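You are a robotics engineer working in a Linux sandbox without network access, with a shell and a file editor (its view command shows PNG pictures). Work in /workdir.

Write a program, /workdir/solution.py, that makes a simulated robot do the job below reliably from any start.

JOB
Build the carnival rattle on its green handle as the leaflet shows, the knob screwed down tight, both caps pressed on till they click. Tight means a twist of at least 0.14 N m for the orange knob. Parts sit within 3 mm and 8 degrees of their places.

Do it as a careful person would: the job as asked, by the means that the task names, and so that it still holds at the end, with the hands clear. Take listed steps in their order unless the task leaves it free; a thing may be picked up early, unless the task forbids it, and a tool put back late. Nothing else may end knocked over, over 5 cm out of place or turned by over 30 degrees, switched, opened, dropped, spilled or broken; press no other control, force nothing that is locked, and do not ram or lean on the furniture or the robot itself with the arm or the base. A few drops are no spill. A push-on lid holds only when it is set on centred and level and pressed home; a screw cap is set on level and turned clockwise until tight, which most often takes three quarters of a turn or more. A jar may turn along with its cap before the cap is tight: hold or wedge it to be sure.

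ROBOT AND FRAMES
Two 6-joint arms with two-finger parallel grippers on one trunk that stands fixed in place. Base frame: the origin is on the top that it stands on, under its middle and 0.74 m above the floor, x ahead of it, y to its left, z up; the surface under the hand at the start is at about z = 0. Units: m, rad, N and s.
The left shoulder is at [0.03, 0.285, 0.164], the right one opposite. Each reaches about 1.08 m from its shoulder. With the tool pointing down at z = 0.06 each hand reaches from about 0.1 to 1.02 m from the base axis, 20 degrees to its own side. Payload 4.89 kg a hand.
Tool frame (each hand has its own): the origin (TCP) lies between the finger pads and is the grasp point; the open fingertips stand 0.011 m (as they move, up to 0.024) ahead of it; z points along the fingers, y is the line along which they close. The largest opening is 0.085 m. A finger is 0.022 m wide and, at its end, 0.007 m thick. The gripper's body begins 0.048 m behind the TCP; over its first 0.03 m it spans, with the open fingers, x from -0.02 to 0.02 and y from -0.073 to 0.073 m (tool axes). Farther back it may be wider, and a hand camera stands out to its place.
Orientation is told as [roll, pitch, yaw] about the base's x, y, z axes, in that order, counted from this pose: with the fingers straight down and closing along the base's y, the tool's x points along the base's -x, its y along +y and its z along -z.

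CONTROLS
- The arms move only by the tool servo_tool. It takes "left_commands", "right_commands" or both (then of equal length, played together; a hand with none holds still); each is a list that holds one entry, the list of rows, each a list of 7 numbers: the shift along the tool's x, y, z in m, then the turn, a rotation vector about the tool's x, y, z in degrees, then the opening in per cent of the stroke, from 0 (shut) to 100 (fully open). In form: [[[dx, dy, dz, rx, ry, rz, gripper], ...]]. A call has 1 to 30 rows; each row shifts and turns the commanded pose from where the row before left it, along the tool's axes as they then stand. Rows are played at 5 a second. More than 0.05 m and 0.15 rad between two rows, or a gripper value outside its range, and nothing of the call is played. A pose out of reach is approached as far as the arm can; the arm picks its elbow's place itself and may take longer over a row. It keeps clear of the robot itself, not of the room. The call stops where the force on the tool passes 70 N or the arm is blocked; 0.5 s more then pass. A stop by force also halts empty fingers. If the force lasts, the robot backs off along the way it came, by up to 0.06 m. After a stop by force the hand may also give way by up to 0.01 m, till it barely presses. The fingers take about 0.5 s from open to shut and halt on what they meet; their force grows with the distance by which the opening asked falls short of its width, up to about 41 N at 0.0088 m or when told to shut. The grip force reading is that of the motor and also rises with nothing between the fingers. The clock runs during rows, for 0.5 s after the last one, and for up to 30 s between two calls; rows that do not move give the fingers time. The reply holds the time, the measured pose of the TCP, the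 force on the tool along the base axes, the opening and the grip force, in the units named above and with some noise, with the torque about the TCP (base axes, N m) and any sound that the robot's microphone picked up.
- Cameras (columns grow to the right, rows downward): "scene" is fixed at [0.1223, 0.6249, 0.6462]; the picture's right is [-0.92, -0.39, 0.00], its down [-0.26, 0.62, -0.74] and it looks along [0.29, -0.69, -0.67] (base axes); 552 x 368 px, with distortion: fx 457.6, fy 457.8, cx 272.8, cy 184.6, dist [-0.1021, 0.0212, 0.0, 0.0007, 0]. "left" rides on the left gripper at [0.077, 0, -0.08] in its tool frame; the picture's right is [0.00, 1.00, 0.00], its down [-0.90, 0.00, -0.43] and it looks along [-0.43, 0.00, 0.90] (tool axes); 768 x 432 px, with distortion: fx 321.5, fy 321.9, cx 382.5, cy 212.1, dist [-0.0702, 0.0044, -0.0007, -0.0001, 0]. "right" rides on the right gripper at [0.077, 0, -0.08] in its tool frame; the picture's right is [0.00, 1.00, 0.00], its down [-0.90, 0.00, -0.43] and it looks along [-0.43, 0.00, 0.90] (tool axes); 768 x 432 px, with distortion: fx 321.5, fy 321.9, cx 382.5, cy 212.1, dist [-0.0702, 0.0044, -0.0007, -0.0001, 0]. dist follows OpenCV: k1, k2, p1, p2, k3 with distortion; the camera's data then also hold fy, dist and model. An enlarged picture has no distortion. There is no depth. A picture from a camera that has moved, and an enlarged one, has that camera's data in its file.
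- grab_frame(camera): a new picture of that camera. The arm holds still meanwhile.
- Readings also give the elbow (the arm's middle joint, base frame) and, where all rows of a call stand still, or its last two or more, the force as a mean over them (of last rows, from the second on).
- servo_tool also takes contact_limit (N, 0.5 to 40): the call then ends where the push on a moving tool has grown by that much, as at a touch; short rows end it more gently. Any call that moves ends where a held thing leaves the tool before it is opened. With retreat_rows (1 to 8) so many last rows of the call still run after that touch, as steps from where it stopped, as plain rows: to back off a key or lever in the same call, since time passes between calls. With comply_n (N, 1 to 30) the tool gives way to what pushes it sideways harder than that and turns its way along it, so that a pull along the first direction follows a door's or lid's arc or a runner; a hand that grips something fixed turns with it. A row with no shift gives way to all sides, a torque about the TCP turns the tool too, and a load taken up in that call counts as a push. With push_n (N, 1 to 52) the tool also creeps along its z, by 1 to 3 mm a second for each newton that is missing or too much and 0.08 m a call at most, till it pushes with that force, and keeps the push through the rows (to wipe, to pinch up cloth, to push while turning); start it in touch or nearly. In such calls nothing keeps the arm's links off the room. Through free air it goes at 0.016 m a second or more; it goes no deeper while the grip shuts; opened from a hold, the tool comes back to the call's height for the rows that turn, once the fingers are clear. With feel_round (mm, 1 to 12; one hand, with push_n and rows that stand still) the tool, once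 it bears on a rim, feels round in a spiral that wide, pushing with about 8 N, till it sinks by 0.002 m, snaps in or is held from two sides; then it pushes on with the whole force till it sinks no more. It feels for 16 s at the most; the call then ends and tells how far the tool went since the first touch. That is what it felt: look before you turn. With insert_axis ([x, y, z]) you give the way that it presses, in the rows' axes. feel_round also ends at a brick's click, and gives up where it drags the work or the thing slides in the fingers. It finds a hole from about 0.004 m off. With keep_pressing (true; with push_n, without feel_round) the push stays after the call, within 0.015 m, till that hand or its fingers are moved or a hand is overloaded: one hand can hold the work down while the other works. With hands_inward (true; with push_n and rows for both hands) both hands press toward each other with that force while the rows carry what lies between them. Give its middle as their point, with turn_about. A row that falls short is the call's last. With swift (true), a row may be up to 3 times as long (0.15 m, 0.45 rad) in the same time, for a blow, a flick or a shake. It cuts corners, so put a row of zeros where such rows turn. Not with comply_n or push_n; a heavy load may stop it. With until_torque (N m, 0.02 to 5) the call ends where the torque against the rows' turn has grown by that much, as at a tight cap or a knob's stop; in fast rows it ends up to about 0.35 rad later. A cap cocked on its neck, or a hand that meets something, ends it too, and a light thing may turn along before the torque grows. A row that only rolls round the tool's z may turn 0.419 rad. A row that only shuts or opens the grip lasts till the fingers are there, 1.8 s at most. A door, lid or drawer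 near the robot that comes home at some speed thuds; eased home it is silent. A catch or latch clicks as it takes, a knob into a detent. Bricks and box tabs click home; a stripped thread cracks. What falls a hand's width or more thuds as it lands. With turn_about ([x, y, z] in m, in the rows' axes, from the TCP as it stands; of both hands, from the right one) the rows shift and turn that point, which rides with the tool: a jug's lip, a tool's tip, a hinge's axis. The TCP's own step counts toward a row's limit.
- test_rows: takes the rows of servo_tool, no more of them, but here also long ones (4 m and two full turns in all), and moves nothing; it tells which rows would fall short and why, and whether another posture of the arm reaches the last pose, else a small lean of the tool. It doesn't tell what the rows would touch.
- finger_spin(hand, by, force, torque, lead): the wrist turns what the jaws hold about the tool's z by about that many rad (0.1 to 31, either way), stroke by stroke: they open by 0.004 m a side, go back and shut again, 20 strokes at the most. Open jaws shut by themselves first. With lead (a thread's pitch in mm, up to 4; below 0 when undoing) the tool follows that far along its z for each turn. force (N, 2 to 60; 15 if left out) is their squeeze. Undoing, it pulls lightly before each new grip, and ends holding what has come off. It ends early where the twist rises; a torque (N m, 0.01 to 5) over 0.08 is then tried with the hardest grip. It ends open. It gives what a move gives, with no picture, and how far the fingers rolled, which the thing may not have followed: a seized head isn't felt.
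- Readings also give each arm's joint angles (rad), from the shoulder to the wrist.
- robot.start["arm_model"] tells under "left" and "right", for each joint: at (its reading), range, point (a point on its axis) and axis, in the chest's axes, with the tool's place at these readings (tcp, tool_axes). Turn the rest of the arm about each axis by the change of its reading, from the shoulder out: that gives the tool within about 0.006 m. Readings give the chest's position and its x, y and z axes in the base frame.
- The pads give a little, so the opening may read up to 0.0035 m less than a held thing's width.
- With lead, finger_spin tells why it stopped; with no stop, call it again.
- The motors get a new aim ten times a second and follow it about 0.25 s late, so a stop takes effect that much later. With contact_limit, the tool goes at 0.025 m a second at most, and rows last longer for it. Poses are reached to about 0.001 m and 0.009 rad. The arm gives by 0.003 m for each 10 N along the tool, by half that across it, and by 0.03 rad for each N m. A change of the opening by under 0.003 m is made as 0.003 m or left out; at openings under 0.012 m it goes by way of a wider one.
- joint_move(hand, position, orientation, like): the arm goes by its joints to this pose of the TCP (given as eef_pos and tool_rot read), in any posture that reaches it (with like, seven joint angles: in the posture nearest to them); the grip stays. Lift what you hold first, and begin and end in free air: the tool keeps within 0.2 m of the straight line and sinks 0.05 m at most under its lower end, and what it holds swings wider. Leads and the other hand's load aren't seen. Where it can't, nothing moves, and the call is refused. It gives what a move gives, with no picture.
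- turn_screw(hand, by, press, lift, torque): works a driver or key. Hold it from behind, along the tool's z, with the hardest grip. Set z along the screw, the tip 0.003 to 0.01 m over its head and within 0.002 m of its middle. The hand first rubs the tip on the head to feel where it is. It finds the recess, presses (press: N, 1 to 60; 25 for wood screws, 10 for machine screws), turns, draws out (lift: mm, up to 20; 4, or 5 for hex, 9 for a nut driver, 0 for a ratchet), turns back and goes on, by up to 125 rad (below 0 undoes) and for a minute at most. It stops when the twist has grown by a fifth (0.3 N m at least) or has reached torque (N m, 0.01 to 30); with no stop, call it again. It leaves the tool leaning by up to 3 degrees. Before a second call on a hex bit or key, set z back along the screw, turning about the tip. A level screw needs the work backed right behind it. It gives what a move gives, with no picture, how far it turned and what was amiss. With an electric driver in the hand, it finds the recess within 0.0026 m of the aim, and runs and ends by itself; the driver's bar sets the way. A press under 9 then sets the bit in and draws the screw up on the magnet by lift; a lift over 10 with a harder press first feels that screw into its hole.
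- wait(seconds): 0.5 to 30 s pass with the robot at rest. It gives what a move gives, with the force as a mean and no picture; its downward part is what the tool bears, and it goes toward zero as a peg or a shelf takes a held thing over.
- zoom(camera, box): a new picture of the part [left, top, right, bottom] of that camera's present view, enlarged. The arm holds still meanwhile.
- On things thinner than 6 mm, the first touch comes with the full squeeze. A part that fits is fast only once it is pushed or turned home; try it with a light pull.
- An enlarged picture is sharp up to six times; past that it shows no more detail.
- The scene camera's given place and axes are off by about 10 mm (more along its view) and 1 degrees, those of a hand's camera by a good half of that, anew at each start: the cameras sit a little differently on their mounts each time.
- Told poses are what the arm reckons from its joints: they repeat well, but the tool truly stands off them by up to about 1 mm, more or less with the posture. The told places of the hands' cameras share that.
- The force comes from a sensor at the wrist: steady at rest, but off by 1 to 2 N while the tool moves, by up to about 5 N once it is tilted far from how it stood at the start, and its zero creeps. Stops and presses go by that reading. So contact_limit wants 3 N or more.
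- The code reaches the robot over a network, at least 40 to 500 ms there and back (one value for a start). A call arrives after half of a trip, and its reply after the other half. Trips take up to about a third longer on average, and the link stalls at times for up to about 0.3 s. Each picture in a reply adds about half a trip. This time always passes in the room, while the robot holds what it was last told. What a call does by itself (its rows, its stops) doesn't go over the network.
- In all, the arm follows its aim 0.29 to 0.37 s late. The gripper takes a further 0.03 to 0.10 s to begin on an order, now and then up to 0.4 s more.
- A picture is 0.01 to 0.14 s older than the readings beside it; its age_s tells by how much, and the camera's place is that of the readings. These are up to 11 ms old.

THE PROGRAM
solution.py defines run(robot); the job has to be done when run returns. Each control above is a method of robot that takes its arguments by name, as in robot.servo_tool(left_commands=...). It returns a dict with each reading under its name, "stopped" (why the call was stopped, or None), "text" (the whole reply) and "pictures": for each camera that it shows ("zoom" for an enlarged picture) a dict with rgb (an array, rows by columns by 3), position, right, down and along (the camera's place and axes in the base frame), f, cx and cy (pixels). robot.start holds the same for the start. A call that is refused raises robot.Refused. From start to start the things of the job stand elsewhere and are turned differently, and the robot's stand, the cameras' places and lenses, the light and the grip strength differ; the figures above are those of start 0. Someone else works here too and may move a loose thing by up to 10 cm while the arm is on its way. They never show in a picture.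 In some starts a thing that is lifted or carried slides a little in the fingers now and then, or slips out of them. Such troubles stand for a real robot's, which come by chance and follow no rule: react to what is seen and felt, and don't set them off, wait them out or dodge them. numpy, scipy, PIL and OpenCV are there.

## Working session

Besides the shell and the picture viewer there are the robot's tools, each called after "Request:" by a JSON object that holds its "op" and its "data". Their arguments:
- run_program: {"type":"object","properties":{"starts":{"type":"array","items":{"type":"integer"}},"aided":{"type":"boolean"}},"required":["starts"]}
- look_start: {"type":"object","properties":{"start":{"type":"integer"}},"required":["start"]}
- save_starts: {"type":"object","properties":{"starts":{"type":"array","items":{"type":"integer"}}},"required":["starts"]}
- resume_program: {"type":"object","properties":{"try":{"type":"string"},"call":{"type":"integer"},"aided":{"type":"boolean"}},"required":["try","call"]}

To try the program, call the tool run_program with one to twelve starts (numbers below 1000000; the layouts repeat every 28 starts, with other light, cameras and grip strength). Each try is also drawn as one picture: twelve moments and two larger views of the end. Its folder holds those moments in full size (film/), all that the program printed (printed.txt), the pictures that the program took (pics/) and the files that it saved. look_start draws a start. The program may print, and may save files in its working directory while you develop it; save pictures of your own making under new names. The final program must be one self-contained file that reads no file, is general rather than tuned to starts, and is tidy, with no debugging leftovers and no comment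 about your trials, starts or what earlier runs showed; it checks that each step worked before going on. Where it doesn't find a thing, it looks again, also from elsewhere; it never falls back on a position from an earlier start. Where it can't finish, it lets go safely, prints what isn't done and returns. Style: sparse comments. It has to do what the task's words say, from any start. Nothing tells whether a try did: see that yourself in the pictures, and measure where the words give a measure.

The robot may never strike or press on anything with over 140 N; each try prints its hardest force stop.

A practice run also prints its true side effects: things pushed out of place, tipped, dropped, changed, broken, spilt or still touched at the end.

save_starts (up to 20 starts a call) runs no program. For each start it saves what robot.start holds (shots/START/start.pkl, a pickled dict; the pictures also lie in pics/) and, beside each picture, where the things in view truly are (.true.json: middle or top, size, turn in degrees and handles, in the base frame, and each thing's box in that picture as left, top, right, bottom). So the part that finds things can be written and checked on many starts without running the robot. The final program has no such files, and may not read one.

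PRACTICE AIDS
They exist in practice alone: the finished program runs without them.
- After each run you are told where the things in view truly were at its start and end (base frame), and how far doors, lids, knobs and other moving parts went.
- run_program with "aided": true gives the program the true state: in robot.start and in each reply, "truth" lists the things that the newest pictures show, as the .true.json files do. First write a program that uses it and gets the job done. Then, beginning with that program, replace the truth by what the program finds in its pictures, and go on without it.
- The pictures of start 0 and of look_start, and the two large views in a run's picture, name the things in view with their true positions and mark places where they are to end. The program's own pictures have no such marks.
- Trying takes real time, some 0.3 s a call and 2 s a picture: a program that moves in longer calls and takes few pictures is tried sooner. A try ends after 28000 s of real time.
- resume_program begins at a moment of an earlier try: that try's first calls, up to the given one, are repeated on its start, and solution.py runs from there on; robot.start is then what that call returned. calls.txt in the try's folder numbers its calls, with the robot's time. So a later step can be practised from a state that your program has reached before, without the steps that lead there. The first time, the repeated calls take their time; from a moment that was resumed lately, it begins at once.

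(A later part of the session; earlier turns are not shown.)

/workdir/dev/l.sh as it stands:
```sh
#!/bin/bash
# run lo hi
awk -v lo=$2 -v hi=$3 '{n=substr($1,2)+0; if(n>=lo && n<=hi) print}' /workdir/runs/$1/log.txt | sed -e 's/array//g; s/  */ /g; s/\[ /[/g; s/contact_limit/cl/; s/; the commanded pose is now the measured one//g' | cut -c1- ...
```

```bash
cd /workdir; for s in 1 3 5 7 8 9 10 11 12 13 14; do echo "== $s"; grep -E "snap" runs/020_start$s/log.txt | sed -e 's/array//g; s/  */ /g' | cut -c1-230; grep -E "study (first|second|checked|block|knob|washer)" runs/020_start$s/log.txt | sed -e 's/array//g; s/  */ /g'| tail -6; done
```

```text
== 1
[284 622s] servo l 6 {'push_n': 20} p [299.5 15.4 168.3] r [ 0.1 -0.2 -89.9] F [-4. 1.3 18.1] M [ 0. -0.05 0.02] w 0.0 heard: snap
[313 680s] servo r 6 {'push_n': 20} p [279.2 15. 167.9] r [-0.1 -0.1 90.2] F [-3.3 -3.8 20.1] M [-0.06 0.06 0.01] w 0.0 heard: snap
[143 268s] study block (([117.87, 0.21, 115.28]), ([-0. , -0.3, -0.2]), 0)
[198 370s] study checked plate (([ 57.8 , -0.34, 129.57]), ([ 0.3, -0.2, -0.1]), 0)
[221 411s] study washer (([ 1.02, 0.08, 134.57]), ([ 0.3, -0.3, -0.5]), 0)
[246 463s] study knob (([ -0.71, -0.01, 149.52]), ([-0.1, -0. , -0.4]), 0)
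[280 612s] study first cap (([119.22, 11.05, 140.69]), ([-0. , -0.5, -0.6]), 1)
[310 671s] study second cap (([119.61, -9.6 , 139.26]), ([ 0.1, -0.6, 1.1]), 1)
== 3
[285 647s] servo l 6 {'push_n': 20} p [ 301.5 -135.8 167. ] r [ -0.1 -0.1 -90. ] F [-1.2 1.5 20.6] M [0.12 0.07 0. ] w 0.0 heard: snap
[305 687s] servo l 2 p [ 278.9 -136.2 158.5] r [ -0.2 0.8 -14.2] F [ 0.8 -0.6 1.2] M [0.05 0.11 0.02] w 0.0208 heard: snap
[138 280s] study block (([119.09, 0.5 , 114.71]), ([0. , 0.1, 0.2]), 0)
[195 391s] study checked plate (([ 56.47, 0.81, 128.68]), ([ 0.4, -0.1, -0.3]), 0)
[220 435s] study washer (([ -0.43, 1.29, 134.12]), ([ 0.3, -0.3, -0. ]), 0)
[244 478s] study knob (([ -0.7 , 0.63, 149. ]), ([ 0. , -0.3, 29.9]), 0)
[282 637s] study first cap (([120.81, 12.07, 138.84]), ([ 0.1, -0.5, 0.8]), 0)
[311 695s] study second cap (([121.21, -9.11, 139.49]), ([ 0. , -0.2, 1.4]), 0)
== 5
[295 644s] servo r 6 {'push_n': 20} p [ 251.3 -133.8 168.3] r [-0.2 -0.1 89.8] F [-3.1 -2.6 19.4] M [-0.06 0.04 0.01] w 0.0 heard: snap
[337 712s] servo r 6 {'push_n': 20} p [ 228.8 -134.1 168.4] r [-0.1 0.1 90.1] F [-4.4 -3.7 19.4] M [-0.01 0.06 0.02] w 0.0 heard: snap
[148 290s] study block (([117.9 , 0.28, 113.68]), ([ 0.2, 0.1, -0.1]), 0)
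[208 402s] study checked plate (([ 57.67, 0.16, 129.62]), ([-0. , -0.1, 0.1]), 0)
[232 443s] study washer (([ 0.66, -0.3 , 135.08]), ([-0.4, 0.1, -0.4]), 0)
[254 486s] study knob (([ 0.34, -0.01, 149.85]), ([ 0.2, -0. , -0.3]), 0)
[291 633s] study first cap (([119.49, 11.55, 140.39]), ([ 0.6, -0.4, -0.9]), 1)
[334 703s] study second cap (([119.06, -9.23, 139.66]), ([-0.8, 0.3, -0.5]), 1)
== 7
[296 642s] servo r 6 {'push_n': 20} p [300.2 -84.5 167.5] r [ 0. -0.1 90.2] F [-3. -1.6 19.3] M [-0.18 0.06 0.01] w 0.0 heard: snap
[325 697s] servo r 6 {'push_n': 20} p [279.3 -84.3 167.4] r [ 0.1 -0.2 90.1] F [-3.8 -2.3 18.8] M [-0.12 0.06 -0.01] w 0.0 heard: snap
[144 276s] study block (([118.77, 0.66, 114.31]), ([0.2, 0.1, 0.4]), 0)
[211 399s] study checked plate (([ 57.62, 0.54, 130.22]), ([ 0.3, -0.1, -0.1]), 0)
[234 441s] study washer (([ -0.5 , 0.02, 135.08]), ([ 0.2, -0.2, -0.4]), 0)
[258 486s] study knob (([ -0.63, 0.05, 149.33]), ([-0. , 0.1, 0.6]), 0)
[293 633s] study first cap (([119.83, 11.26, 140.92]), ([ 0.1, -0.5, -0.5]), 0)
[322 687s] study second cap (([119.49, -9.17, 140.37]), ([-0.2, -0.3, 3.1]), 0)
== 8
[291 652s] servo r 6 {'push_n': 20} p [250.1 -84.3 168. ] r [ 0. 0. 90.2] F [-3.5 -1.4 21.1] M [-0.06 0.02 0.03] w 0.0 heard: snap
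[311 695s] servo r 2 p [223.9 -85.3 161.8] r [ 0. -5.9 14.9] F [-0.1 -0.1 0.2] M [ 0. -0.02 0.02] w 0.0207 heard: snap
[136 272s] study block (([118.24, 0.22, 114.59]), ([ 0. , -0.2, -0.3]), 0)
[191 379s] study checked plate (([ 57.67, 0.79, 130.41]), ([ 0. , 0.1, -0. ]), 0)
[215 422s] study washer (([ -0.12, 1.12, 135.91]), ([ 0. , -0.3, -0.3]), 0)
[252 488s] study knob (([ -0.15, 0.4 , 151.26]), ([-0.2, -0.1, -0.9]), 0)
[287 641s] study first cap (([119.77, 11.73, 140.52]), ([ 0.2, -0.8, -0.6]), 1)
[317 703s] study second cap (([118.88, -9.06, 140.65]), ([-0.6, -0.2, -1.3]), 1)
== 9
[281 556s] servo r 6 {'push_n': 20} p [299.1 -84.2 167.9] r [ 0. 0. 90.] F [-2.8 -0.8 21.3] M [0. 0.07 0. ] w 0.0 heard: snap
[305 595s] servo r 2 p [277.5 -84.4 162.2] r [ 0.2 0.2 15. ] F [-0.3 -0.5 0.6] M [ 0.09 -0.03 0.01] w 0.0204 heard: snap
[141 241s] study block (([118.74, 0.31, 114.64]), ([0.2, 0.1, 0.1]), 0)
[196 334s] study checked plate (([ 57.99, -0.11, 129.6 ]), ([ 0.4, -0.3, -0.2]), 0)
[219 371s] study washer (([ 0.37, 0.68, 134.74]), ([ 0.3, -0.2, 0. ]), 0)
[241 406s] study knob (([ 0.12, -0.52, 149.86]), ([ 0.1, -0.2, -0.5]), 0)
[276 545s] study first cap (([119.63, 10.47, 140.53]), ([ 0.3, -0.7, -0.4]), 1)
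[311 602s] study second cap (([119.56, -9.8 , 139.66]), ([-0.7, -0.4, -1.4]), 1)
== 10
[298 597s] servo r 6 {'push_n': 20} p [300.4 -84.3 167.6] r [-0.1 0.2 89.8] F [-3.5 -3.4 20.6] M [-0.09 -0.06 -0.02] w 0.0 heard: snap
[328 647s] servo r 6 {'push_n': 20} p [279.1 -84.7 167.6] r [-0.1 0. 90.1] F [-5. -3.4 20.3] M [-0.15 0.08 0. ] w 0.0 heard: snap
[153 272s] study block (([118.11, 0.39, 114.08]), ([ 0.2, -0. , 0.1]), 0)
[209 369s] study checked plate (([ 56.8 , -0.41, 130.13]), ([0.3, 0. , 0.6]), 0)
[233 408s] study washer (([ -0.47, -0.34, 134.05]), ([ 0.2, -1. , 0.4]), 1)
[261 453s] study knob (([ -0.95, -0.31, 149.5 ]), ([-0.2, -0.1, 28.3]), 0)
[295 588s] study first cap (([118.56, 11.09, 139.7 ]), ([ 0. , -0.5, 1.1]), 1)
[324 638s] study second cap (([118.91, -9.9 , 140.26]), ([-0. , -0.2, 0.1]), 0)
== 11
[317 655s] servo r 6 {'push_n': 20} p [300.2 -83.2 167.7] r [-0.2 0. 89.9] F [-1.8 -2.6 20.6] M [-0.09 -0.03 0.01] w 0.0 heard: snap
[348 710s] servo r 6 {'push_n': 20} p [278.8 -83.9 168. ] r [-0.2 -0.2 89.8] F [-2.3 0. 18.1] M [-0.1 0. 0.01] w 0.0 heard: snap
[164 299s] study block (([118.31, 0.53, 114.1 ]), ([ 0.3, -0.3, -0.1]), 0)
[226 410s] study checked plate (([ 56.83, 0. , 129.67]), ([ 0.1, 0.1, -0.5]), 0)
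[250 450s] study washer (([ -0.66, -0.04, 134.8 ]), ([-0.2, 0.1, -0.5]), 0)
[274 495s] study knob (([ -0.61, 0.59, 149.15]), ([-0.1, 0.1, -0.5]), 0)
[313 644s] study first cap (([119.03, 11.07, 139.95]), ([-0.2, -0.2, 0.5]), 0)
[344 699s] study second cap (([118.59, -9.53, 139.57]), ([ 0.2, -0.6, 1.3]), 1)
== 12
[271 570s] servo l 6 {'push_n': 20} p [299.6 15.6 168.2] r [ 0. 0. -90.2] F [-2.2 2.6 20.9] M [0.07 0.1 0.02] w 0.0 heard: snap
[301 623s] servo l 6 {'push_n': 20} p [278.6 14.3 168.2] r [ -0.1 -0.1 -90.1] F [-2.8 3.3 21.4] M [0.08 0.13 0.03] w 0.0 heard: snap
[121 210s] study block (([118.57, 0.01, 115.15]), ([-0. , -0.1, 0.4]), 0)
[182 321s] study checked plate (([ 58.83, -0.68, 129.27]), ([ 0.3, -0.1, 0. ]), 0)
[206 362s] study washer (([ 1.09, -0.36, 134.51]), ([ 0.6, -0.3, -0.2]), 1)
[230 414s] study knob (([ -0.25, 0.23, 149.88]), ([0. , 0.3, 0.8]), 0)
[268 560s] study first cap (([120.07, 10.79, 139.91]), ([-0. , -0.4, 2.5]), 0)
[297 613s] study second cap (([121.24, -9.76, 139.68]), ([-0.2, -0.3, 1.1]), 0)
== 13
[350 738s] servo r 6 {'push_n': 20} p [300.4 -33.7 167.8] r [-0.1 0. 89.9] F [-3.6 -3.4 20.9] M [-0.09 -0.06 0.01] w 0.0 heard: snap
[379 790s] servo r 6 {'push_n': 20} p [278.8 -33.3 168.1] r [ 0. -0.1 90.1] F [-4.1 -3.7 21.4] M [-0.14 0. 0.03] w 0.0 heard: snap
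[199 385s] study block (([118.41, 0.48, 114.72]), ([ 0.1, -0.1, 0.3]), 0)
[260 495s] study checked plate (([ 57.4 , 0.07, 130.04]), ([-0.3, -0.2, -0.2]), 0)
[282 534s] study washer (([ -0.35, 0.38, 135.74]), ([-0.2, -0.1, -0.1]), 0)
[307 576s] study knob (([ -0.64, -0. , 149.5 ]), ([-0.2, 0.1, 30.1]), 0)
[346 727s] study first cap (([119.52, 11.38, 140.08]), ([ 0.7, -0.5, 1.5]), 1)
[375 779s] study second cap (([119.03, -9.42, 140.64]), ([-0. , -1. , -0.5]), 1)
== 14
[324 667s] servo r 6 {'push_n': 20} p [299.3 -84.2 167.7] r [-0.3 0.1 89.9] F [-1.3 -1.6 19.2] M [-0.08 0.2 -0.01] w 0.0 heard: snap
[352 721s] servo l 6 {'push_n': 20} p [278.4 -84.3 167.6] r [ 0.1 -0.1 -89.8] F [-3.6 4. 19.1] M [ 0.02 -0.09 0.03] w 0.0 heard: snap
[159 308s] study block (([118.46, -0.29, 115.16]), ([ 0. , -0.3, 0. ]), 0)
[231 424s] study checked plate (([ 58.57, -0.68, 129.9 ]), ([ 0.1, 0. , -0.2]), 0)
[256 464s] study washer (([ 0.23, 0.01, 134.32]), ([ 1.5, -0.4, 0.1]), 2)
[282 513s] study knob (([ 0.42, -0.17, 149.8 ]), ([-0. , 0.1, -0.3]), 0)
[320 657s] study first cap (([120.07, 10. , 140.13]), ([ 0.1, -0.3, 1.1]), 0)
[349 712s] study second cap (([119.49, -10.47, 139.33]), ([-1.5, -0.4, -0.3]), 2)
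```

```bash
cd /workdir; dev/l.sh 020_start8 279 327 170 | grep -v fit; dev/l.sh 020_start9 266 321 170 | grep -v fit; ls runs/020_start8
```

```text
[279 628s] servo r 4 p [247. -87.3 170.8] r [0.1 -14.4 45.1] F [-0.2 -0.6 -1.1] M [0.09 -0.05 0.04] w 0.0129 
[280 630s] servo r 6 {'cl': 8} p [247.2 -87.2 162.6] r [0.1 -14.5 45.1] F [-1.4 -1.2 4.3] M [0.02 -0.04 0.02] w 0.0129 
[280 630s] >>> release
[281 632s] servo r 2 p [247.2 -87.2 162.7] r [0.1 -14.4 45.1] F [-0.6 -0.3 -0.4] M [0.04 -0.07 0.01] w 0.0207 
[282 634s] servo r 5 p [243.7 -90.7 180.1] r [0.1 -14.4 45.1] F [-0.6 -0.8 -1.1] M [0.12 -0.11 0.02] w 0.0207 
[283 636s] servo r 4 p [234. -99.7 228.8] r [0.1 -14.4 45.1] F [0.1 -0.9 -1.5] M [0.17 -0.03 0.05] w 0.0207 
[283 636s] >> confirm:first cap
[283 636s] >>> study:first cap
[284 638s] servo r 9 p [369.8 -3.2 230. ] r [-0.3 21.7 -0.6] F [-0.8 0.1 0. ] M [-0.04 -0.1 0.04] w 0.0853 
[286 641s] servo r 6 p [234.1 -136.9 229.4] r [0.1 22.1 0. ] F [-0.5 0.4 -0.3] M [-0.06 -0.02 0.06] w 0.0853 
[287 641s] study first cap (([119.77, 11.73, 140.52]), ([0.2, -0.8, -0.6]), 1)
[287 641s] >> press_home:first cap
[288 645s] servo r 14 p [249.1 -84.8 178.6] r [0.1 0.2 90.2] F [-1. -0.5 0. ] M [0.07 -0.16 0.03] w 0.0 
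[289 649s] servo r 12 {'cl': 5} p [249.4 -84.6 169.8] r [0.1 0.2 90.2] F [-0.7 -0.3 1.7] M [0. -0.11 0.03] w 0.0 
[290 650s] servo r 3 {'cl': 5} p [249.6 -84.4 169.5] r [0.1 0.1 90.2] F [-0.4 -0.3 5.6] M [-0.01 -0.04 0.04] w 0.0 
[291 652s] servo r 6 {'push_n': 20} p [250.1 -84.3 168. ] r [0. 0. 90.2] F [-3.5 -1.4 21.1] M [-0.06 0.02 0.03] w 0.0 heard: snap
[292 654s] servo r 4 {'push_n': 3} p [249.8 -84.3 168.4] r [0.1 0.1 90.2] F [-1. -0.1 3.9] M [-0.03 -0.07 0.04] w 0.0 
[293 655s] servo r 3 p [249.4 -84.7 207.8] r [0.1 0.1 90.2] F [-0.6 -0.4 0.2] M [0.06 -0.08 0.01] w 0.0 
[293 655s] >> plan:second cap
[294 655s] plan right cost 1.48 heading/lean [(150, 6), (15, 6)] tilt 0 bite 6.5 open 10
[294 655s] >> grasp:second cap
[295 662s] servo r 10 p [328. -42. 209.6] r [-0.1 -6. 149.8] F [-0.8 -0.9 -0.2] M [0.11 -0.08 0.02] w 0.0228 
[296 667s] servo r 22 {'cl': 8} p [328.1 -41.5 108.1] r [-0.1 -6. 149.8] F [-0.6 -0.1 1. ] M [-0.02 -0.08 0.02] w 0.0228 
[297 670s] servo r 10 {'cl': 6} p [324.2 -39.6 64.4] r [-0.1 -6. 149.8] F [-0.9 -0.2 0. ] M [0.02 -0.11 0.04] w 0.0228 
[297 670s] >>> glance:second cap
[298 670s] glance second cap (([71.73, 79.64, 17.56]), ([-0. , 0.1, 89.9]), 0)
[299 672s] servo r 4 p [323.7 -40.7 64.3] r [-0.1 -6. 150.1] F [-0.7 -0.3 0.1] M [0.05 -0.07 0.01] w 0.0228 
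[300 675s] servo r 10 {'cl': 6} p [321.2 -39.2 38.6] r [-0.1 -6. 150.1] F [-0.4 -0.2 0.7] M [0. -0.06 0.03] w 0.0228 
[301 676s] servo r 2 p [321.2 -39.2 38.7] r [-0.1 -6. 150.1] F [-0.1 -0.4 0.6] M [0.03 -0.02 0.04] w 0.0133 
[302 679s] servo r 6 p [324. -39.4 58.2] r [-0.1 -6. 150.1] F [-0.5 -0.2 -0.4] M [0.03 -0.05 0.03] w 0.0133 
[303 680s] servo r 4 p [327.9 -41.2 107.4] r [0.3 -5.9 150. ] F [-0.6 0.3 -0.5] M [-0.04 -0.07 0.02] w 0.0133 
[304 682s] servo r 4 p [327.6 -41.3 212.8] r [0.3 -5.9 150. ] F [-0.4 -0.3 -0.5] M [0.03 -0.05 0.01] w 0.0133 
[304 682s] >> set_on:second cap
[304 682s] >>> sight_guide:second cap:blue plate
[305 687s] servo r 19 p [223.7 -85. 212.2] r [0. -5.9 14.9] F [-0.5 -0.4 -0.1] M [0.06 -0.04 0.01] w 0.0133 
[306 687s] >>> measure_hold
[307 687s] held [-2.6 0.12 21.62] axis [-6.06 -0.02]
[308 690s] servo r 3 p [223.8 -85.6 170. ] r [0. -5.9 14.9] F [-0.1 -0.1 0.1] M [-0.02 -0.01 0.02] w 0.0133 
[309 692s] servo r 6 {'cl': 8} p [224. -85.3 161.8] r [0. -5.9 14.9] F [-0.4 -0.3 3.2] M [-0.01 0. 0.02] w 0.0133 
[310 693s] servo r 2 {'cl': 8} p [223.9 -85.3 161.7] r [0. -6. 14.9] F [-0.6 -1. 5.2] M [-0.01 0.02 0.01] w 0.0133 
[310 693s] >>> release
[311 695s] servo r 2 p [223.9 -85.3 161.8] r [0. -5.9 14.9] F [-0.1 -0.1 0.2] M [0. -0.02 0.02] w 0.0207 heard: snap
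[312 697s] servo r 6 p [222.6 -85.9 179.3] r [0. -5.9 14.9] F [-1. -0.4 -0.9] M [0.05 -0.16 0.01] w 0.0211 
[313 699s] servo r 4 p [215.9 -87.7 229.9] r [0. -5.9 14.9] F [-0.3 -0.3 -0.3] M [0.03 -0.07 0.03] w 0.0211 
[313 699s] >> confirm:second cap
[313 699s] >>> study:second cap
[314 701s] servo r 5 p [263.9 -17.1 229.7] r [0. 21.9 -0.1] F [-0.8 0.4 -0.1] M [-0.05 -0.08 0.06] w 0.0853 
[316 703s] servo r 5 p [263.3 -157. 229.8] r [0.1 21.9 -0.1] F [-0.5 0.4 0.7] M [-0.06 -0.09 0.03] w 0.0853 
[317 703s] study second cap (([118.88, -9.06, 140.65]), ([-0.6, -0.2, -1.3]), 1)
[317 703s] >> press_home:second cap
[318 707s] servo r 14 p [228.9 -83.9 178.2] r [0.1 0. 89.9] F [-0.3 0.1 0.6] M [-0.02 -0.05 0.04] w 0.0 
[319 710s] servo r 11 {'cl': 5} p [228.8 -84. 169.5] r [0.1 0. 89.9] F [-0.6 -0.6 3.6] M [0.01 -0.04 0.03] w 0.0 
[320 712s] servo r 2 {'cl': 5} p [228.8 -83.9 169.4] r [0.1 0. 89.9] F [-0.9 -0.9 6. ] M [-0.01 -0.01 0.02] w 0.0 
[321 714s] servo r 6 {'push_n': 20} p [229. -83.7 169. ] r [0. 0. 89.9] F [-3.9 -3.6 19.5] M [-0.05 -0.01 0.02] w 0.0 
[322 716s] servo r 4 {'push_n': 3} p [228.9 -83.8 169.4] r [0.1 0. 89.9] F [-0.7 -0.5 3.9] M [-0.02 -0.02 0.02] w 0.0 
[323 718s] servo r 6 {'push_n': 35} p [229.2 -83.8 168.9] r [-0.1 -0.2 89.9] F [-4.9 -3.2 32.5] M [-0.1 0.1 0.02] w 0.0 
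[324 720s] servo r 4 {'push_n': 3} p [228.9 -83.5 169.5] r [0.1 0. 90. ] F [-1.5 -0.6 4.8] M [-0.04 -0.06 0.02] w 0.0 
[325 722s] servo r 6 {'push_n': 50} p [229.2 -83.5 168.6] r [-0.2 -0.2 89.9] F [-7.6 -6.1 50.7] M [-0.17 0.18 0.02] w 0.0 
[326 723s] servo r 4 {'push_n': 3} p [229. -83.5 169.3] r [0.1 0. 89.9] F [-0.8 -0.3 4.6] M [0.01 -0.01 0.01] w 0.0 
[327 725s] servo r 2 p [228.7 -83.4 207.6] r [0.1 0. 89.9] F [-0.6 -0.2 -0.8] M [0. -0.09 0. ] w 0.0 
[327 725s] TROUBLE the second cap did not click
[327 725s] PRINT Trying again: the second cap did not click
[327 725s] >> press_home:second cap
[266 532s] servo r 3 p [299.8 -83.1 170.3] r [0.2 0.1 44.7] F [-0.6 -0.5 0.6] M [0.1 -0.1 0. ] w 0.0133 
[267 534s] servo r 6 {'cl': 8} p [299.8 -83. 161.6] r [0.2 0.1 44.7] F [-0.3 -0.8 3.1] M [0.09 -0.03 -0.01] w 0.0133 
[268 535s] servo r 2 {'cl': 8} p [299.9 -83. 161.6] r [0.2 0.1 44.7] F [-0.1 -0.5 3.4] M [0.09 -0.01 -0.01] w 0.0133 
[269 536s] servo r 2 {'cl': 8} p [300. -82.9 161.4] r [0.2 0.1 44.7] F [-0.8 -0.9 5.9] M [0.04 -0.02 -0.01] w 0.0133 
[269 536s] >>> release
[270 538s] servo r 2 p [300. -83. 161.5] r [0.2 0.1 44.7] F [-0.2 -0.4 0.4] M [0.07 -0.04 -0.01] w 0.0211 
[271 539s] servo r 6 p [299.8 -83.2 179. ] r [0.2 0.1 44.7] F [-0.4 -0.3 0.1] M [0.06 -0.06 -0.01] w 0.0211 
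[272 541s] servo r 4 p [299.9 -82.4 229.6] r [0.2 0.1 44.7] F [-0.2 -0.5 -0.1] M [0.08 -0.04 -0.03] w 0.0211 
[272 541s] >> confirm:first cap
[272 541s] >>> study:first cap
[273 543s] servo r 8 p [339.8 33.4 224.2] r [-0.3 22.1 -0.2] F [-1.2 -0.9 0.1] M [0.14 -0.21 -0.03] w 0.0851 
[275 545s] servo r 5 p [269.5 -86.1 223.8] r [0.2 21.9 0.3] F [-0.8 -0.1 -0.1] M [0.03 -0.09 0. ] w 0.0851 
[276 545s] study first cap (([119.63, 10.47, 140.53]), ([0.3, -0.7, -0.4]), 1)
[276 545s] >> press_home:first cap
[277 549s] servo r 14 p [298.4 -84. 177.9] r [0.2 0.3 90. ] F [-0.5 -0.5 0.5] M [0.09 -0.1 0.01] w 0.0 
[278 552s] servo r 11 {'cl': 5} p [298.6 -83.7 169.7] r [0.2 0.3 90. ] F [-0.5 -0.2 1.4] M [0.05 -0.09 0. ] w 0.0 
[279 553s] servo r 3 {'cl': 5} p [298.7 -83.7 169.5] r [0.2 0.3 90. ] F [-0.7 -0.4 3.3] M [0.06 -0.1 0. ] w 0.0 
[280 554s] servo r 2 {'cl': 5} p [298.8 -83.6 169.3] r [0.2 0.3 90. ] F [-1.3 -0.8 6. ] M [0.05 -0.1 -0.01] w 0.0 
[281 556s] servo r 6 {'push_n': 20} p [299.1 -84.2 167.9] r [0. 0. 90.] F [-2.8 -0.8 21.3] M [0. 0.07 0. ] w 0.0 heard: snap
[282 557s] servo r 4 {'push_n': 3} p [299. -84.2 168.4] r [0.1 0.1 90. ] F [-0.7 -0.4 3.3] M [0.07 -0.04 -0.01] w 0.0 
[283 558s] servo r 3 p [298.7 -84.3 208. ] r [0.1 0.2 90. ] F [-0.3 -0.3 -0.1] M [0.05 -0.07 -0.02] w 0.0 
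[283 558s] >> plan:second cap
[284 558s] plan right cost 0.76 heading/lean [(90, 0), (15, 0)] tilt 0 bite 7.0 open 10
[284 558s] >> grasp:second cap
[285 562s] servo r 5 p [393.6 -33.8 207.9] r [0.1 0. 90. ] F [-0.5 -0.6 -0.2] M [0.1 -0.08 0. ] w 0.0229 
[286 567s] servo r 22 {'cl': 8} p [393.4 -33.5 107.6] r [0.1 -0.1 90. ] F [-0.1 -0.4 0.8] M [0.07 -0.03 -0.01] w 0.0229 
[287 570s] servo r 10 {'cl': 6} p [393.4 -33.6 63.4] r [0.1 -0.1 90. ] F [-0.3 -0.7 0.6] M [0.11 -0.05 0. ] w 0.0229 
[287 570s] >>> glance:second cap
[288 570s] glance second cap (([70.51, 105.05, 17.5 ]), ([0.1, 0.1, 90. ]), 0)
[289 571s] servo r 4 p [392.6 -34.5 64.3] r [0.1 -0.1 90. ] F [-0.1 -0.4 0.4] M [0.07 -0.03 0. ] w 0.0229 
[290 573s] servo r 4 p [392.3 -35.6 64.4] r [-0.4 0.2 90. ] F [-0.3 -0.6 0.2] M [0.09 -0.05 -0.02] w 0.0229 
[291 574s] servo r 4 p [393.9 -35. 63.7] r [0.1 -0.1 90. ] F [-0.3 -0.1 0.6] M [0.04 -0.06 0.01] w 0.0229 
[292 576s] servo r 4 p [392.6 -35.4 63.6] r [0.1 -0.1 90. ] F [-0.2 -0.5 0.5] M [0.1 -0.05 -0.02] w 0.0229 
[293 578s] servo r 10 {'cl': 6} p [392.8 -35.5 39. ] r [0.1 -0.1 90. ] F [0. -0.5 0.9] M [0.07 -0.01 0.01] w 0.0229 
[294 580s] servo r 2 p [392.8 -35.5 39. ] r [0.1 -0.1 90. ] F [0. -0.5 0.7] M [0.07 -0.02 0. ] w 0.0129 
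[295 581s] servo r 6 p [393.2 -34.6 59.3] r [0.1 -0.1 90. ] F [-0.3 -0.6 -0.3] M [0.1 -0.05 0. ] w 0.0129 
[296 583s] servo r 4 p [393.2 -34.2 108.3] r [0.1 -0.1 90. ] F [-0.4 -0.7 -0.2] M [0.1 -0.07 -0.02] w 0.0129 
[297 584s] servo r 4 p [392.2 -33.7 212.1] r [0.1 -0.1 90. ] F [-0.2 -0.6 0. ] M [0.1 -0.05 -0.01] w 0.0129 
[297 584s] >> set_on:second cap
[297 584s] >>> sight_guide:second cap:blue plate
[298 587s] servo r 12 p [276.7 -84.9 212. ] r [0.3 -0.5 14.9] F [-0.1 -0.6 0.5] M [0.1 -0.04 -0.01] w 0.0129 
[299 587s] >>> measure_hold
[300 587s] held [-0.49 0.1 22.03] axis [0.42 0.06]
[301 589s] servo r 3 p [277.6 -84.5 170.7] r [0.2 0.2 15. ] F [-0.4 -0.5 0.6] M [0.09 -0.08 -0.02] w 0.0129 
[302 591s] servo r 6 {'cl': 8} p [277.6 -84.4 162.2] r [0.2 0.2 15. ] F [-0.4 -0.9 3.4] M [0.11 -0.01 0. ] w 0.0129 
[303 592s] servo r 2 {'cl': 8} p [277.6 -84.4 162.2] r [0.2 0.2 15. ] F [-0.4 -0.6 3.4] M [0.1 -0.03 0. ] w 0.0129 
[304 593s] servo r 2 {'cl': 8} p [277.6 -84.3 162.1] r [0.2 0.2 15. ] F [-1. -1. 6.] M [0.09 0. 0. ] w 0.0129 
[304 593s] >>> release
[305 595s] servo r 2 p [277.5 -84.4 162.2] r [0.2 0.2 15. ] F [-0.3 -0.5 0.6] M [0.09 -0.03 0.01] w 0.0204 heard: snap
[306 596s] servo r 6 p [277.5 -84.3 179.4] r [0.2 0.2 15. ] F [-0.1 -0.6 -0.1] M [0.09 -0.04 -0.03] w 0.0204 
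[307 598s] servo r 4 p [277.6 -84.4 231.2] r [-0.1 0.4 15. ] F [-0.4 -0.6 -0.2] M [0.09 -0.08 -0.01] w 0.0204 
[307 598s] >> confirm:second cap
[307 598s] >>> study:second cap
[308 600s] servo r 5 p [319.6 -15.7 223.9] r [-0.3 22. -0.1] F [-0.9 -0.9 -0.2] M [0.16 -0.13 -0.03] w 0.0851 
[310 602s] servo r 5 p [368.7 -135.2 223.5] r [-0.2 22. -0.1] F [-0.8 0. -0.5] M [0.03 -0.1 0.01] w 0.0851 
[311 602s] study second cap (([119.56, -9.8 , 139.66]), ([-0.7, -0.4, -1.4]), 1)
[311 602s] >> press_home:second cap
[312 605s] servo r 14 p [278.6 -83.8 178.2] r [-0.1 -0.1 90.2] F [-0.1 -0.5 0.7] M [0.1 -0.02 -0.01] w 0.0 
[313 608s] servo r 12 {'cl': 5} p [278.8 -84. 169.7] r [-0.1 -0.1 90.1] F [-0.4 -0.5 1.5] M [0.08 -0.06 -0.02] w 0.0 stopped in row 12 (right hand): the force on the tool
[314 610s] servo r 6 {'push_n': 20} p [279.2 -83.7 169.2] r [-0.1 -0.1 90.1] F [-4. -3.4 19.5] M [-0.04 0.06 0. ] w 0.0 
[315 611s] servo r 4 {'push_n': 3} p [279.1 -83.8 169.6] r [-0.1 -0.1 90.1] F [-0.7 -1.1 3.9] M [0.07 0. 0.01] w 0.0 
[316 613s] servo r 6 {'push_n': 35} p [279.5 -83.7 168.9] r [-0.3 -0.3 90.1] F [-5.4 -3.1 34.3] M [-0.02 0.11 0. ] w 0.0 
[317 615s] servo r 4 {'push_n': 3} p [279.2 -83.8 169.5] r [-0.1 -0.1 90.1] F [-0.8 -0.5 3.9] M [0.03 -0.04 -0.01] w 0.0 
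[318 616s] servo r 6 {'push_n': 50} p [279.3 -83.3 168.8] r [-0.5 -0.2 90.1] F [-6.2 -6.4 49.4] M [-0.12 0.12 -0.01] w 0.0 
[319 618s] servo r 4 {'push_n': 3} p [279.4 -83.3 169.7] r [-0.1 -0.2 90.1] F [-0.7 -0.5 3.3] M [0.08 -0.01 -0.01] w 0.0 
[320 619s] servo r 2 p [279. -84.3 207.1] r [-0.1 -0.1 90.1] F [-0.3 -0.4 -0.3] M [0.06 -0.05 -0.01] w 0.0 
[320 619s] TROUBLE the second cap did not click
[320 619s] PRINT Trying again: the second cap did not click
[320 619s] >> press_home:second cap
[321 620s] servo r 4 p [277.9 -84.5 176.9] r [-0.1 -0.1 90.1] F [-0.4 -0.6 0.8] M [0.11 -0.08 0. ] w 0.0 
calls.txt
debug.pkl
film
film.png
log.txt
pics
printed.txt
solution.py
v0003.jpg
v0006.jpg
v0008.jpg
v0010.jpg
v0012.jpg
v0014.jpg
v0018.jpg
v0020.jpg
v0022.jpg
v0024.jpg
v0026.jpg
v0028.jpg
v0029.jpg
v0030.jpg
v0031.jpg
v0032.jpg
v0033.jpg
v0034.jpg
v0035.jpg
v0036.jpg
v0037.jpg
v0044.jpg
v0053.jpg
v0066.jpg
v0073.jpg
v0075.jpg
v0076.jpg
v0085.jpg
v0087.jpg
v0092.jpg
v0099.jpg
v0100.jpg
v0109.jpg
v0111.jpg
v0116.jpg
v0123.jpg
v0124.jpg
v0134.jpg
v0136.jpg
v0141.jpg
v0148.jpg
v0150.jpg
v0151.jpg
v0161.jpg
v0163.jpg
v0169.jpg
v0178.jpg
v0180.jpg
v0181.jpg
v0189.jpg
v0191.jpg
v0196.jpg
v0203.jpg
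v0204.jpg
v0213.jpg
v0215.jpg
v0220.jpg
v0225.jpg
v0226.jpg
v0227.jpg
v0228.jpg
v0233.jpg
v0240.jpg
v0241.jpg
v0250.jpg
v0252.jpg
v0255.jpg
v0267.jpg
v0276.jpg
v0277.jpg
v0285.jpg
v0287.jpg
v0298.jpg
v0306.jpg
v0307.jpg
v0315.jpg
v0317.jpg
```

```bash
cd /workdir; dev/l.sh 020_start6 120 175 200; dev/l.sh 020_start6 205 230 220
```

```text
[120 261s] servo r 17 {'cl': 8} p [316.8 -81.9 115.6] r [-0.5 0.2 90.5] F [0. -0.2 0.3] M [0.04 -0.01 -0.01] w 0.0127 
[121 264s] servo r 10 {'cl': 6} p [317.4 -81.9 71.8] r [-0.1 -0.2 90. ] F [0. -0.2 1.2] M [0.03 -0.01 -0.02] w 0.0127 
[121 264s] >>> glance:tongue
[122 264s] fit 122 grasp:tongue/glance:tongue 0.81 243 (([55.47, 129.61, 26.37]), ([0.13, -0. , -0.39]))
[122 264s] glance tongue (([55.47, 129.61, 26.37]), ([0.1, -0. , -0.4]), 0)
[123 267s] servo r 4 p [318.1 -82.9 71.3] r [-0.1 -0.2 90. ] F [-0.4 -0.3 0.5] M [0.05 -0.07 -0.03] w 0.0127 
[124 269s] servo r 4 p [317.4 -82. 71.4] r [-0.4 0.2 90. ] F [-0.6 -0.4 0.4] M [0.08 -0.09 -0.01] w 0.0127 
[125 272s] servo r 10 {'cl': 6} p [317.3 -83.1 45.9] r [-0.1 -0.2 90. ] F [0.1 0.2 1.1] M [0. 0. -0.03] w 0.0127 
[126 274s] servo r 2 p [317.5 -83. 46. ] r [0.2 0.1 90. ] F [1.1 -0.2 0.9] M [0.01 -0.02 0. ] w 0.0027 
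[127 276s] servo r 5 p [317.9 -82.7 65.6] r [0.3 0.1 90. ] F [-0.2 0.1 0.1] M [-0.01 -0.04 -0.03] w 0.0027 
[128 277s] servo r 4 p [317.5 -81.4 116.1] r [0.3 0.1 90. ] F [0.2 -0.2 0.2] M [0.03 0.01 -0.02] w 0.0027 
[129 279s] servo r 4 p [317.3 -81.8 215.5] r [0.3 0.1 90. ] F [-0.8 0.1 0.5] M [0.01 -0.12 -0.03] w 0.0027 
[129 279s] >> set_on:tongue
[129 279s] >>> sight_guide:tongue:block
[130 281s] servo r 5 p [188.2 -99. 214. ] r [-0.1 0.1 90.5] F [-0.2 0. 0.4] M [0.03 -0.02 -0.02] w 0.0027 
[131 281s] fit 131 set_on:tongue/sight_guide:tongue:block 0.98 286 (([118.59, 0.16, 114.8 ]), ([0.04, -0.03, -0.14]))
[131 281s] >>> sight_guide:tongue
[132 284s] servo r 4 p [152.2 -38.6 214.6] r [0.6 0. 89.9] F [0. -0.2 0.1] M [0.06 -0.01 -0.01] w 0.0027 
[133 284s] fit 133 set_on:tongue/sight_guide:tongue 0.91 177 (([0.08, -0.47, 0.21]), ([-0.05, 0.05, 0.02]))
[133 284s] >>> measure_hold
[134 284s] fit 134 set_on:tongue/measure_hold 0.85 140 (([11.57, -35.39, 194.83]), ([-0.67, -2.23, -0.68]))
[134 284s] held [-12.08 -0.33 19.28] axis [-2.23 -0.1 ]
[135 288s] servo r 4 p [188. -98.9 161.7] r [-0.4 -2.1 91. ] F [-0.4 -0.2 0.4] M [0.04 -0.09 -0.03] w 0.0027 
[136 290s] servo r 4 p [188.7 -98.5 161.4] r [0. -2.5 91. ] F [-0.7 0. 0.5] M [0.02 -0.11 -0.03] w 0.0027 
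[137 291s] servo r 4 p [187.3 -98.5 161. ] r [-0.3 -2. 91. ] F [-0.1 -0.5 0.3] M [0.09 -0.03 -0.03] w 0.0027 
[138 293s] servo r 4 p [188. -98.8 161.1] r [0. -2.4 90.5] F [0. 0.2 0.2] M [-0.01 -0.01 -0.03] w 0.0027 
[139 295s] servo r 4 p [188.1 -98.5 161.6] r [0. -2.4 91. ] F [-0.4 -0.4 1. ] M [0.06 -0.06 -0.03] w 0.0027 
[140 297s] servo r 4 p [188.1 -98.5 161.5] r [-0.3 -1.9 91. ] F [-0.3 0.4 0.2] M [-0.03 -0.04 -0.03] w 0.0027 
[141 299s] servo r 4 p [187.4 -99. 161.6] r [-0.1 -2.4 90.5] F [-0.3 0. 0.9] M [0.01 -0.04 -0.03] w 0.0027 
[142 301s] servo r 4 p [188.2 -98.5 161.3] r [0. -2.4 91.1] F [0.1 0.1 0.3] M [0. 0. -0.01] w 0.0027 
[143 303s] servo r 4 p [187.9 -98.8 160.9] r [-0.1 -2.3 90.4] F [-0.4 0.6 0.2] M [-0.06 -0.07 -0.02] w 0.0027 
[144 304s] servo r 4 p [187.8 -98.9 161.7] r [0. -2.2 91. ] F [-0.4 0.6 0.6] M [-0.08 -0.05 -0.03] w 0.0027 
[145 308s] servo r 16 {'cl': 8} p [187.3 -98.9 137.8] r [-0.1 -2.6 90.9] F [-0.6 0.1 1.4] M [0. -0.1 -0.02] w 0.0027 stopped in row 16 (right hand): the force on the tool changed by as much as was ask
[145 308s] TROUBLE the tongue did not go on
[145 308s] PRINT Trying again: the tongue did not go on
[146 311s] servo r 6 p [187.9 -98.3 157.4] r [-0.1 -2.7 90.9] F [-0.5 0. 0.5] M [0.01 -0.08 -0.05] w 0.0027 
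[147 312s] servo r 2 p [187.8 -98.5 161.5] r [-0.1 -2.7 90.9] F [-0.3 -0.3 0.3] M [0.07 -0.06 -0.03] w 0.0027 
[148 314s] servo r 3 p [188. -99.2 215.1] r [-0.1 -2.7 90.9] F [-0.2 0.3 0.4] M [-0.03 -0.04 -0.03] w 0.0027 
[148 314s] > fit:tongue
[148 314s] >> plan:tongue
[149 314s] plan right cost 0.5 heading/lean [(91, 2)] tilt 0 bite 1000.0 open -3
[149 314s] >> set_on:tongue
[149 314s] >>> sight_guide:tongue:block
[150 316s] servo r 2 p [188. -99.1 215. ] r [-0.1 -2.7 90.9] F [-0.3 0.5 0.4] M [-0.06 -0.06 -0.03] w 0.0027 
[151 316s] fit 151 set_on:tongue/sight_guide:tongue:block 0.99 278 (([117.49, -0.24, 114.78]), ([0.02, -0.09, 0.37]))
[151 316s] >>> sight_guide:tongue
[152 318s] servo r 3 p [221.6 -37. 214.4] r [-0.1 -2. 90.9] F [0.1 -0.6 1. ] M [0.08 -0.01 -0.01] w 0.0027 
[153 318s] fit 153 set_on:tongue/sight_guide:tongue 0.92 183 (([-0.4 , 0.14, 0.21]), ([-0.04, -0. , 0.01]))
[153 318s] >>> measure_hold
[154 318s] fit 154 set_on:tongue/measure_hold 0.84 140 (([9.52, 34.01, 195.19]), ([-0.35, 0.74, 0.23]))
[154 318s] held [-12.2 -0.3 19.16] axis [-1.26 -0.46]
[155 322s] servo r 4 p [187.3 -97.6 161.2] r [-0.5 -1.4 90.5] F [-0.2 0.2 0.5] M [-0.01 -0.03 -0.02] w 0.0027 
[156 324s] servo r 4 p [187.4 -97.5 161.5] r [-0.5 -1.4 90.5] F [-0.3 0. 1. ] M [0.01 -0.05 -0.02] w 0.0027 
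[157 328s] servo r 16 {'cl': 8} p [188.3 -97.2 137.5] r [-0.5 -1.8 90.6] F [-0.1 0. 1.2] M [-0.03 -0.06 0.01] w 0.0027 stopped in row 16 (right hand): the force on the tool changed by as much as was a
[157 328s] >>> release
[158 329s] servo r 2 p [188.3 -97.2 137.5] r [-0.5 -1.8 90.6] F [-0.6 0.2 0.7] M [-0.02 -0.1 0. ] w 0.0108 
[159 331s] servo r 5 p [187.9 -97.4 156.9] r [-0.5 -1.8 90.6] F [-0.1 0.2 0.6] M [-0.01 -0.02 -0.04] w 0.0108 
[160 333s] servo r 4 p [187.3 -99.8 207.7] r [-0.5 -1.8 90.6] F [-0.3 0.3 0.6] M [-0.05 -0.05 -0.04] w 0.0108 
[161 335s] servo r 2 p [187.2 -99.5 209.8] r [-0.5 -1.8 90.6] F [0.1 0. 0.4] M [0.02 0. -0.04] w 0.0108 
[161 335s] >> confirm:tongue
[161 335s] >>> study:tongue
[162 338s] servo r 13 p [229.1 40.9 216.8] r [0.1 22.1 -0.1] F [0.4 0.3 1.2] M [-0.05 -0.02 0.01] w 0.0853 
[164 341s] servo r 6 p [229.6 -148.7 216.9] r [0.2 22.1 0. ] F [0.8 1. 1.1] M [-0.13 0.04 0.04] w 0.0853 
[165 341s] fit 163 confirm:tongue/study:tongue 1.0 183 (([67.88, 0.09, 113.39]), ([0.26, -0.73, 0.06]))
[165 341s] fit 165 confirm:tongue/study:tongue 1.0 169 (([67.88, 0.09, 113.39]), ([0.26, -0.73, 0.06]))
[165 341s] study tongue (([67.88, 0.79, 113.39]), ([0.3, -0.7, 0.1]), 1)
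[165 341s] > fit:checked plate
[165 341s] >> plan:checked plate
[166 341s] plan right cost 0.17 heading/lean [(90, 0), (90, 0)] tilt 0 bite 9.5 open 10
[166 341s] >> grasp:checked plate
[167 347s] servo r 13 p [318.7 -257.4 196.5] r [-0.3 -0.3 90.2] F [-0.2 0.5 0.2] M [-0.06 -0.03 -0.03] w 0.0483 
[168 352s] servo r 19 {'cl': 8} p [319.6 -257.1 109.4] r [-0.3 -0.2 90.2] F [-0.5 0.4 1. ] M [-0.06 -0.08 -0.01] w 0.0483 
[169 355s] servo r 10 {'cl': 6} p [319.7 -257.1 65.9] r [-0.3 -0.2 90.2] F [-0.3 0.4 0.5] M [-0.05 -0.06 -0.02] w 0.0483 
[169 355s] >>> glance:checked plate
[170 355s] fit 170 grasp:checked plate/glance:checked plate 0.99 717 (([243.7 , 129.03, 21.96]), ([0.11, -0.04, -0.42]))
[170 355s] glance checked plate (([243.7 , 129.03, 21.96]), ([0.1, -0. , -0.4]), 0)
[171 358s] servo r 4 p [317.8 -258.4 64.6] r [-0.1 0.4 90.1] F [0.6 0.3 0.5] M [-0.03 0.09 -0.03] w 0.0483 
[172 361s] servo r 10 {'cl': 6} p [318.3 -258.4 38.9] r [-0.1 0.4 90.1] F [-0.1 0.5 0.7] M [-0.06 -0.04 -0.02] w 0.0483 
[173 362s] servo r 2 p [318.2 -258.4 39. ] r [0. 0.3 90.1] F [-0.1 0.5 0.8] M [-0.06 -0.01 -0.01] w 0.0375 
[174 364s] servo r 5 p [318.8 -257.8 58.4] r [0. 0.4 90.1] F [-0.1 0.1 0. ] M [0. -0.04 -0.05] w 0.0375 
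[175 366s] servo r 4 p [319.4 -257.5 109.2] r [0. 0.4 90.1] F [-0.3 0.1 0.5] M [-0.01 -0.05 -0.02] w 0.0375 
[205 426s] servo r 6 p [248.2 -204.8 63.8] r [0. 0.1 0.2] F [-0.6 0.1 -0.2] M [0.01 -0.1 -0.03] w 0.0219 
[206 427s] servo r 4 p [249.2 -205.1 113.9] r [0. 0.1 0.2] F [0.1 -0.2 0.7] M [0.02 0. -0.03] w 0.0219 
[207 429s] servo r 4 p [249.3 -205. 209.3] r [0. 0. 0.2] F [0.2 -0.4 0.1] M [0.06 0.02 -0.04] w 0.0219 
[207 429s] >> set_on:washer
[207 429s] >>> sight_guide:washer
[208 432s] servo r 7 p [185.8 -14.3 208.8] r [0.1 0.2 45.3] F [0. -0.6 0.9] M [0.09 -0.03 -0.03] w 0.0219 
[209 432s] fit 209 set_on:washer/sight_guide:washer 0.87 140 (([-0.28, -0.33, 0.27]), ([-0.05, -0. , 0.02]))
[209 432s] >>> measure_hold
[210 432s] fit 210 set_on:washer/measure_hold 0.8 125 (([-1.05, -1.58, 185.45]), ([0.81, 0.97, 0.14]))
[210 432s] held [-0.71 0.14 22.86] axis [1.49 0. ]
[211 435s] servo r 3 p [187. -14.8 178.8] r [0.2 1.1 45.3] F [-0.4 0.4 0.7] M [-0.06 -0.07 -0.03] w 0.0219 
[212 437s] servo r 4 p [187.3 -14.5 178.9] r [-0.2 1.7 45.1] F [0.1 -0.2 -0.2] M [0.04 -0.01 -0.04] w 0.0219 
[213 440s] servo r 12 {'cl': 8} p [187.6 -14.2 157.8] r [-0.2 1.7 45.1] F [-0.3 0.1 0.3] M [0. -0.06 -0.01] w 0.0219 
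[213 440s] >>> release
[214 442s] servo r 2 p [187.6 -14.2 157.8] r [-0.2 1.7 45.1] F [-0.2 0. 0.5] M [0.03 -0.04 -0.01] w 0.0297 
[215 444s] servo r 5 p [188.1 -13.8 177.2] r [-0.2 1.7 45.1] F [0.1 0.2 -0.1] M [-0.02 0.02 -0.04] w 0.0297 
[216 446s] servo r 4 p [189. -13.5 227.7] r [-0.2 1.7 45.1] F [-0.1 0.4 0.4] M [-0.05 -0.02 -0.04] w 0.0297 
[216 446s] >> confirm:washer
[216 446s] >>> study:washer
[217 448s] servo r 8 p [278.3 40.8 216.2] r [0.1 21.9 0.1] F [0.6 0.2 1.3] M [-0.01 0.01 -0.01] w 0.0853 
[219 451s] servo r 5 p [228.8 -79. 216. ] r [0.2 21.8 0.1] F [0.4 0.5 0.7] M [-0.05 0.01 0.01] w 0.0853 
[220 451s] fit 218 confirm:washer/study:washer 0.81 114 (([-0.53, -0. , 134.29]), ([-0.38, 0.33, -0.62]))
[220 451s] fit 220 confirm:washer/study:washer 0.81 114 (([-0.53, -0. , 134.29]), ([-0.38, 0.33, -0.62]))
[220 451s] study washer (([-0.47, 0.15, 134.29]), ([-0.4, 0.3, -0.6]), 1)
[220 451s] > fit:knob
[220 451s] >> plan:knob
[221 451s] test_rows right hand would fall short: row 2, 3, 4 (row 2: the arm would meet the robot's body; short by 0.047 m and 0.0 rad; another posture of the arm reaches the last 
[222 451s] test_rows right hand would fall short: row 2, 3, 4, 5, 6 (row 2: the arm would meet the robot's body; short by 0.009 m and 0.052 rad; another posture of the arm reaches t
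[223 451s] test_rows right hand would fall short: row 2, 3, 4 (row 2: the arm would meet the robot's body; short by 0.047 m and 0.0 rad; another posture of the arm reaches the last 
[224 451s] test_rows right hand would fall short: row 2, 3, 4 (row 2: the arm would meet the robot's body; short by 0.047 m and 0.0 rad; another posture of the arm reaches the last 
[225 451s] test_rows right hand would fall short: row 2, 3, 4, 5, 6 (row 2: the arm would meet the robot's body; short by 0.009 m and 0.052 rad; another posture of the arm reaches t
[226 451s] test_rows right hand would fall short: row 2, 3, 4, 5, 6 (row 2: the arm would meet the robot's body; short by 0.009 m and 0.052 rad; another posture of the arm reaches t
[227 451s] test_rows right hand would fall short: row 2, 3, 4, 5 (row 2: the arm would meet the robot's body; short by 0.052 m and 0.0 rad; another posture of the arm reaches the la
[228 451s] test_rows right hand would fall short: row 2, 3, 4, 5, 6 (row 2: the arm would meet the robot's body; short by 0.015 m and 0.122 rad; another posture of the arm reaches t
[229 451s] test_rows right hand would fall short: row 2, 3, 4, 5 (row 2: the arm would meet the robot's body; short by 0.052 m and 0.0 rad; another posture of the arm reaches the la
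[230 451s] test_rows right hand would fall short: row 2, 3, 4, 5 (row 2: the arm would meet the robot's body; short by 0.052 m and 0.0 rad; another posture of the arm reaches the la
```

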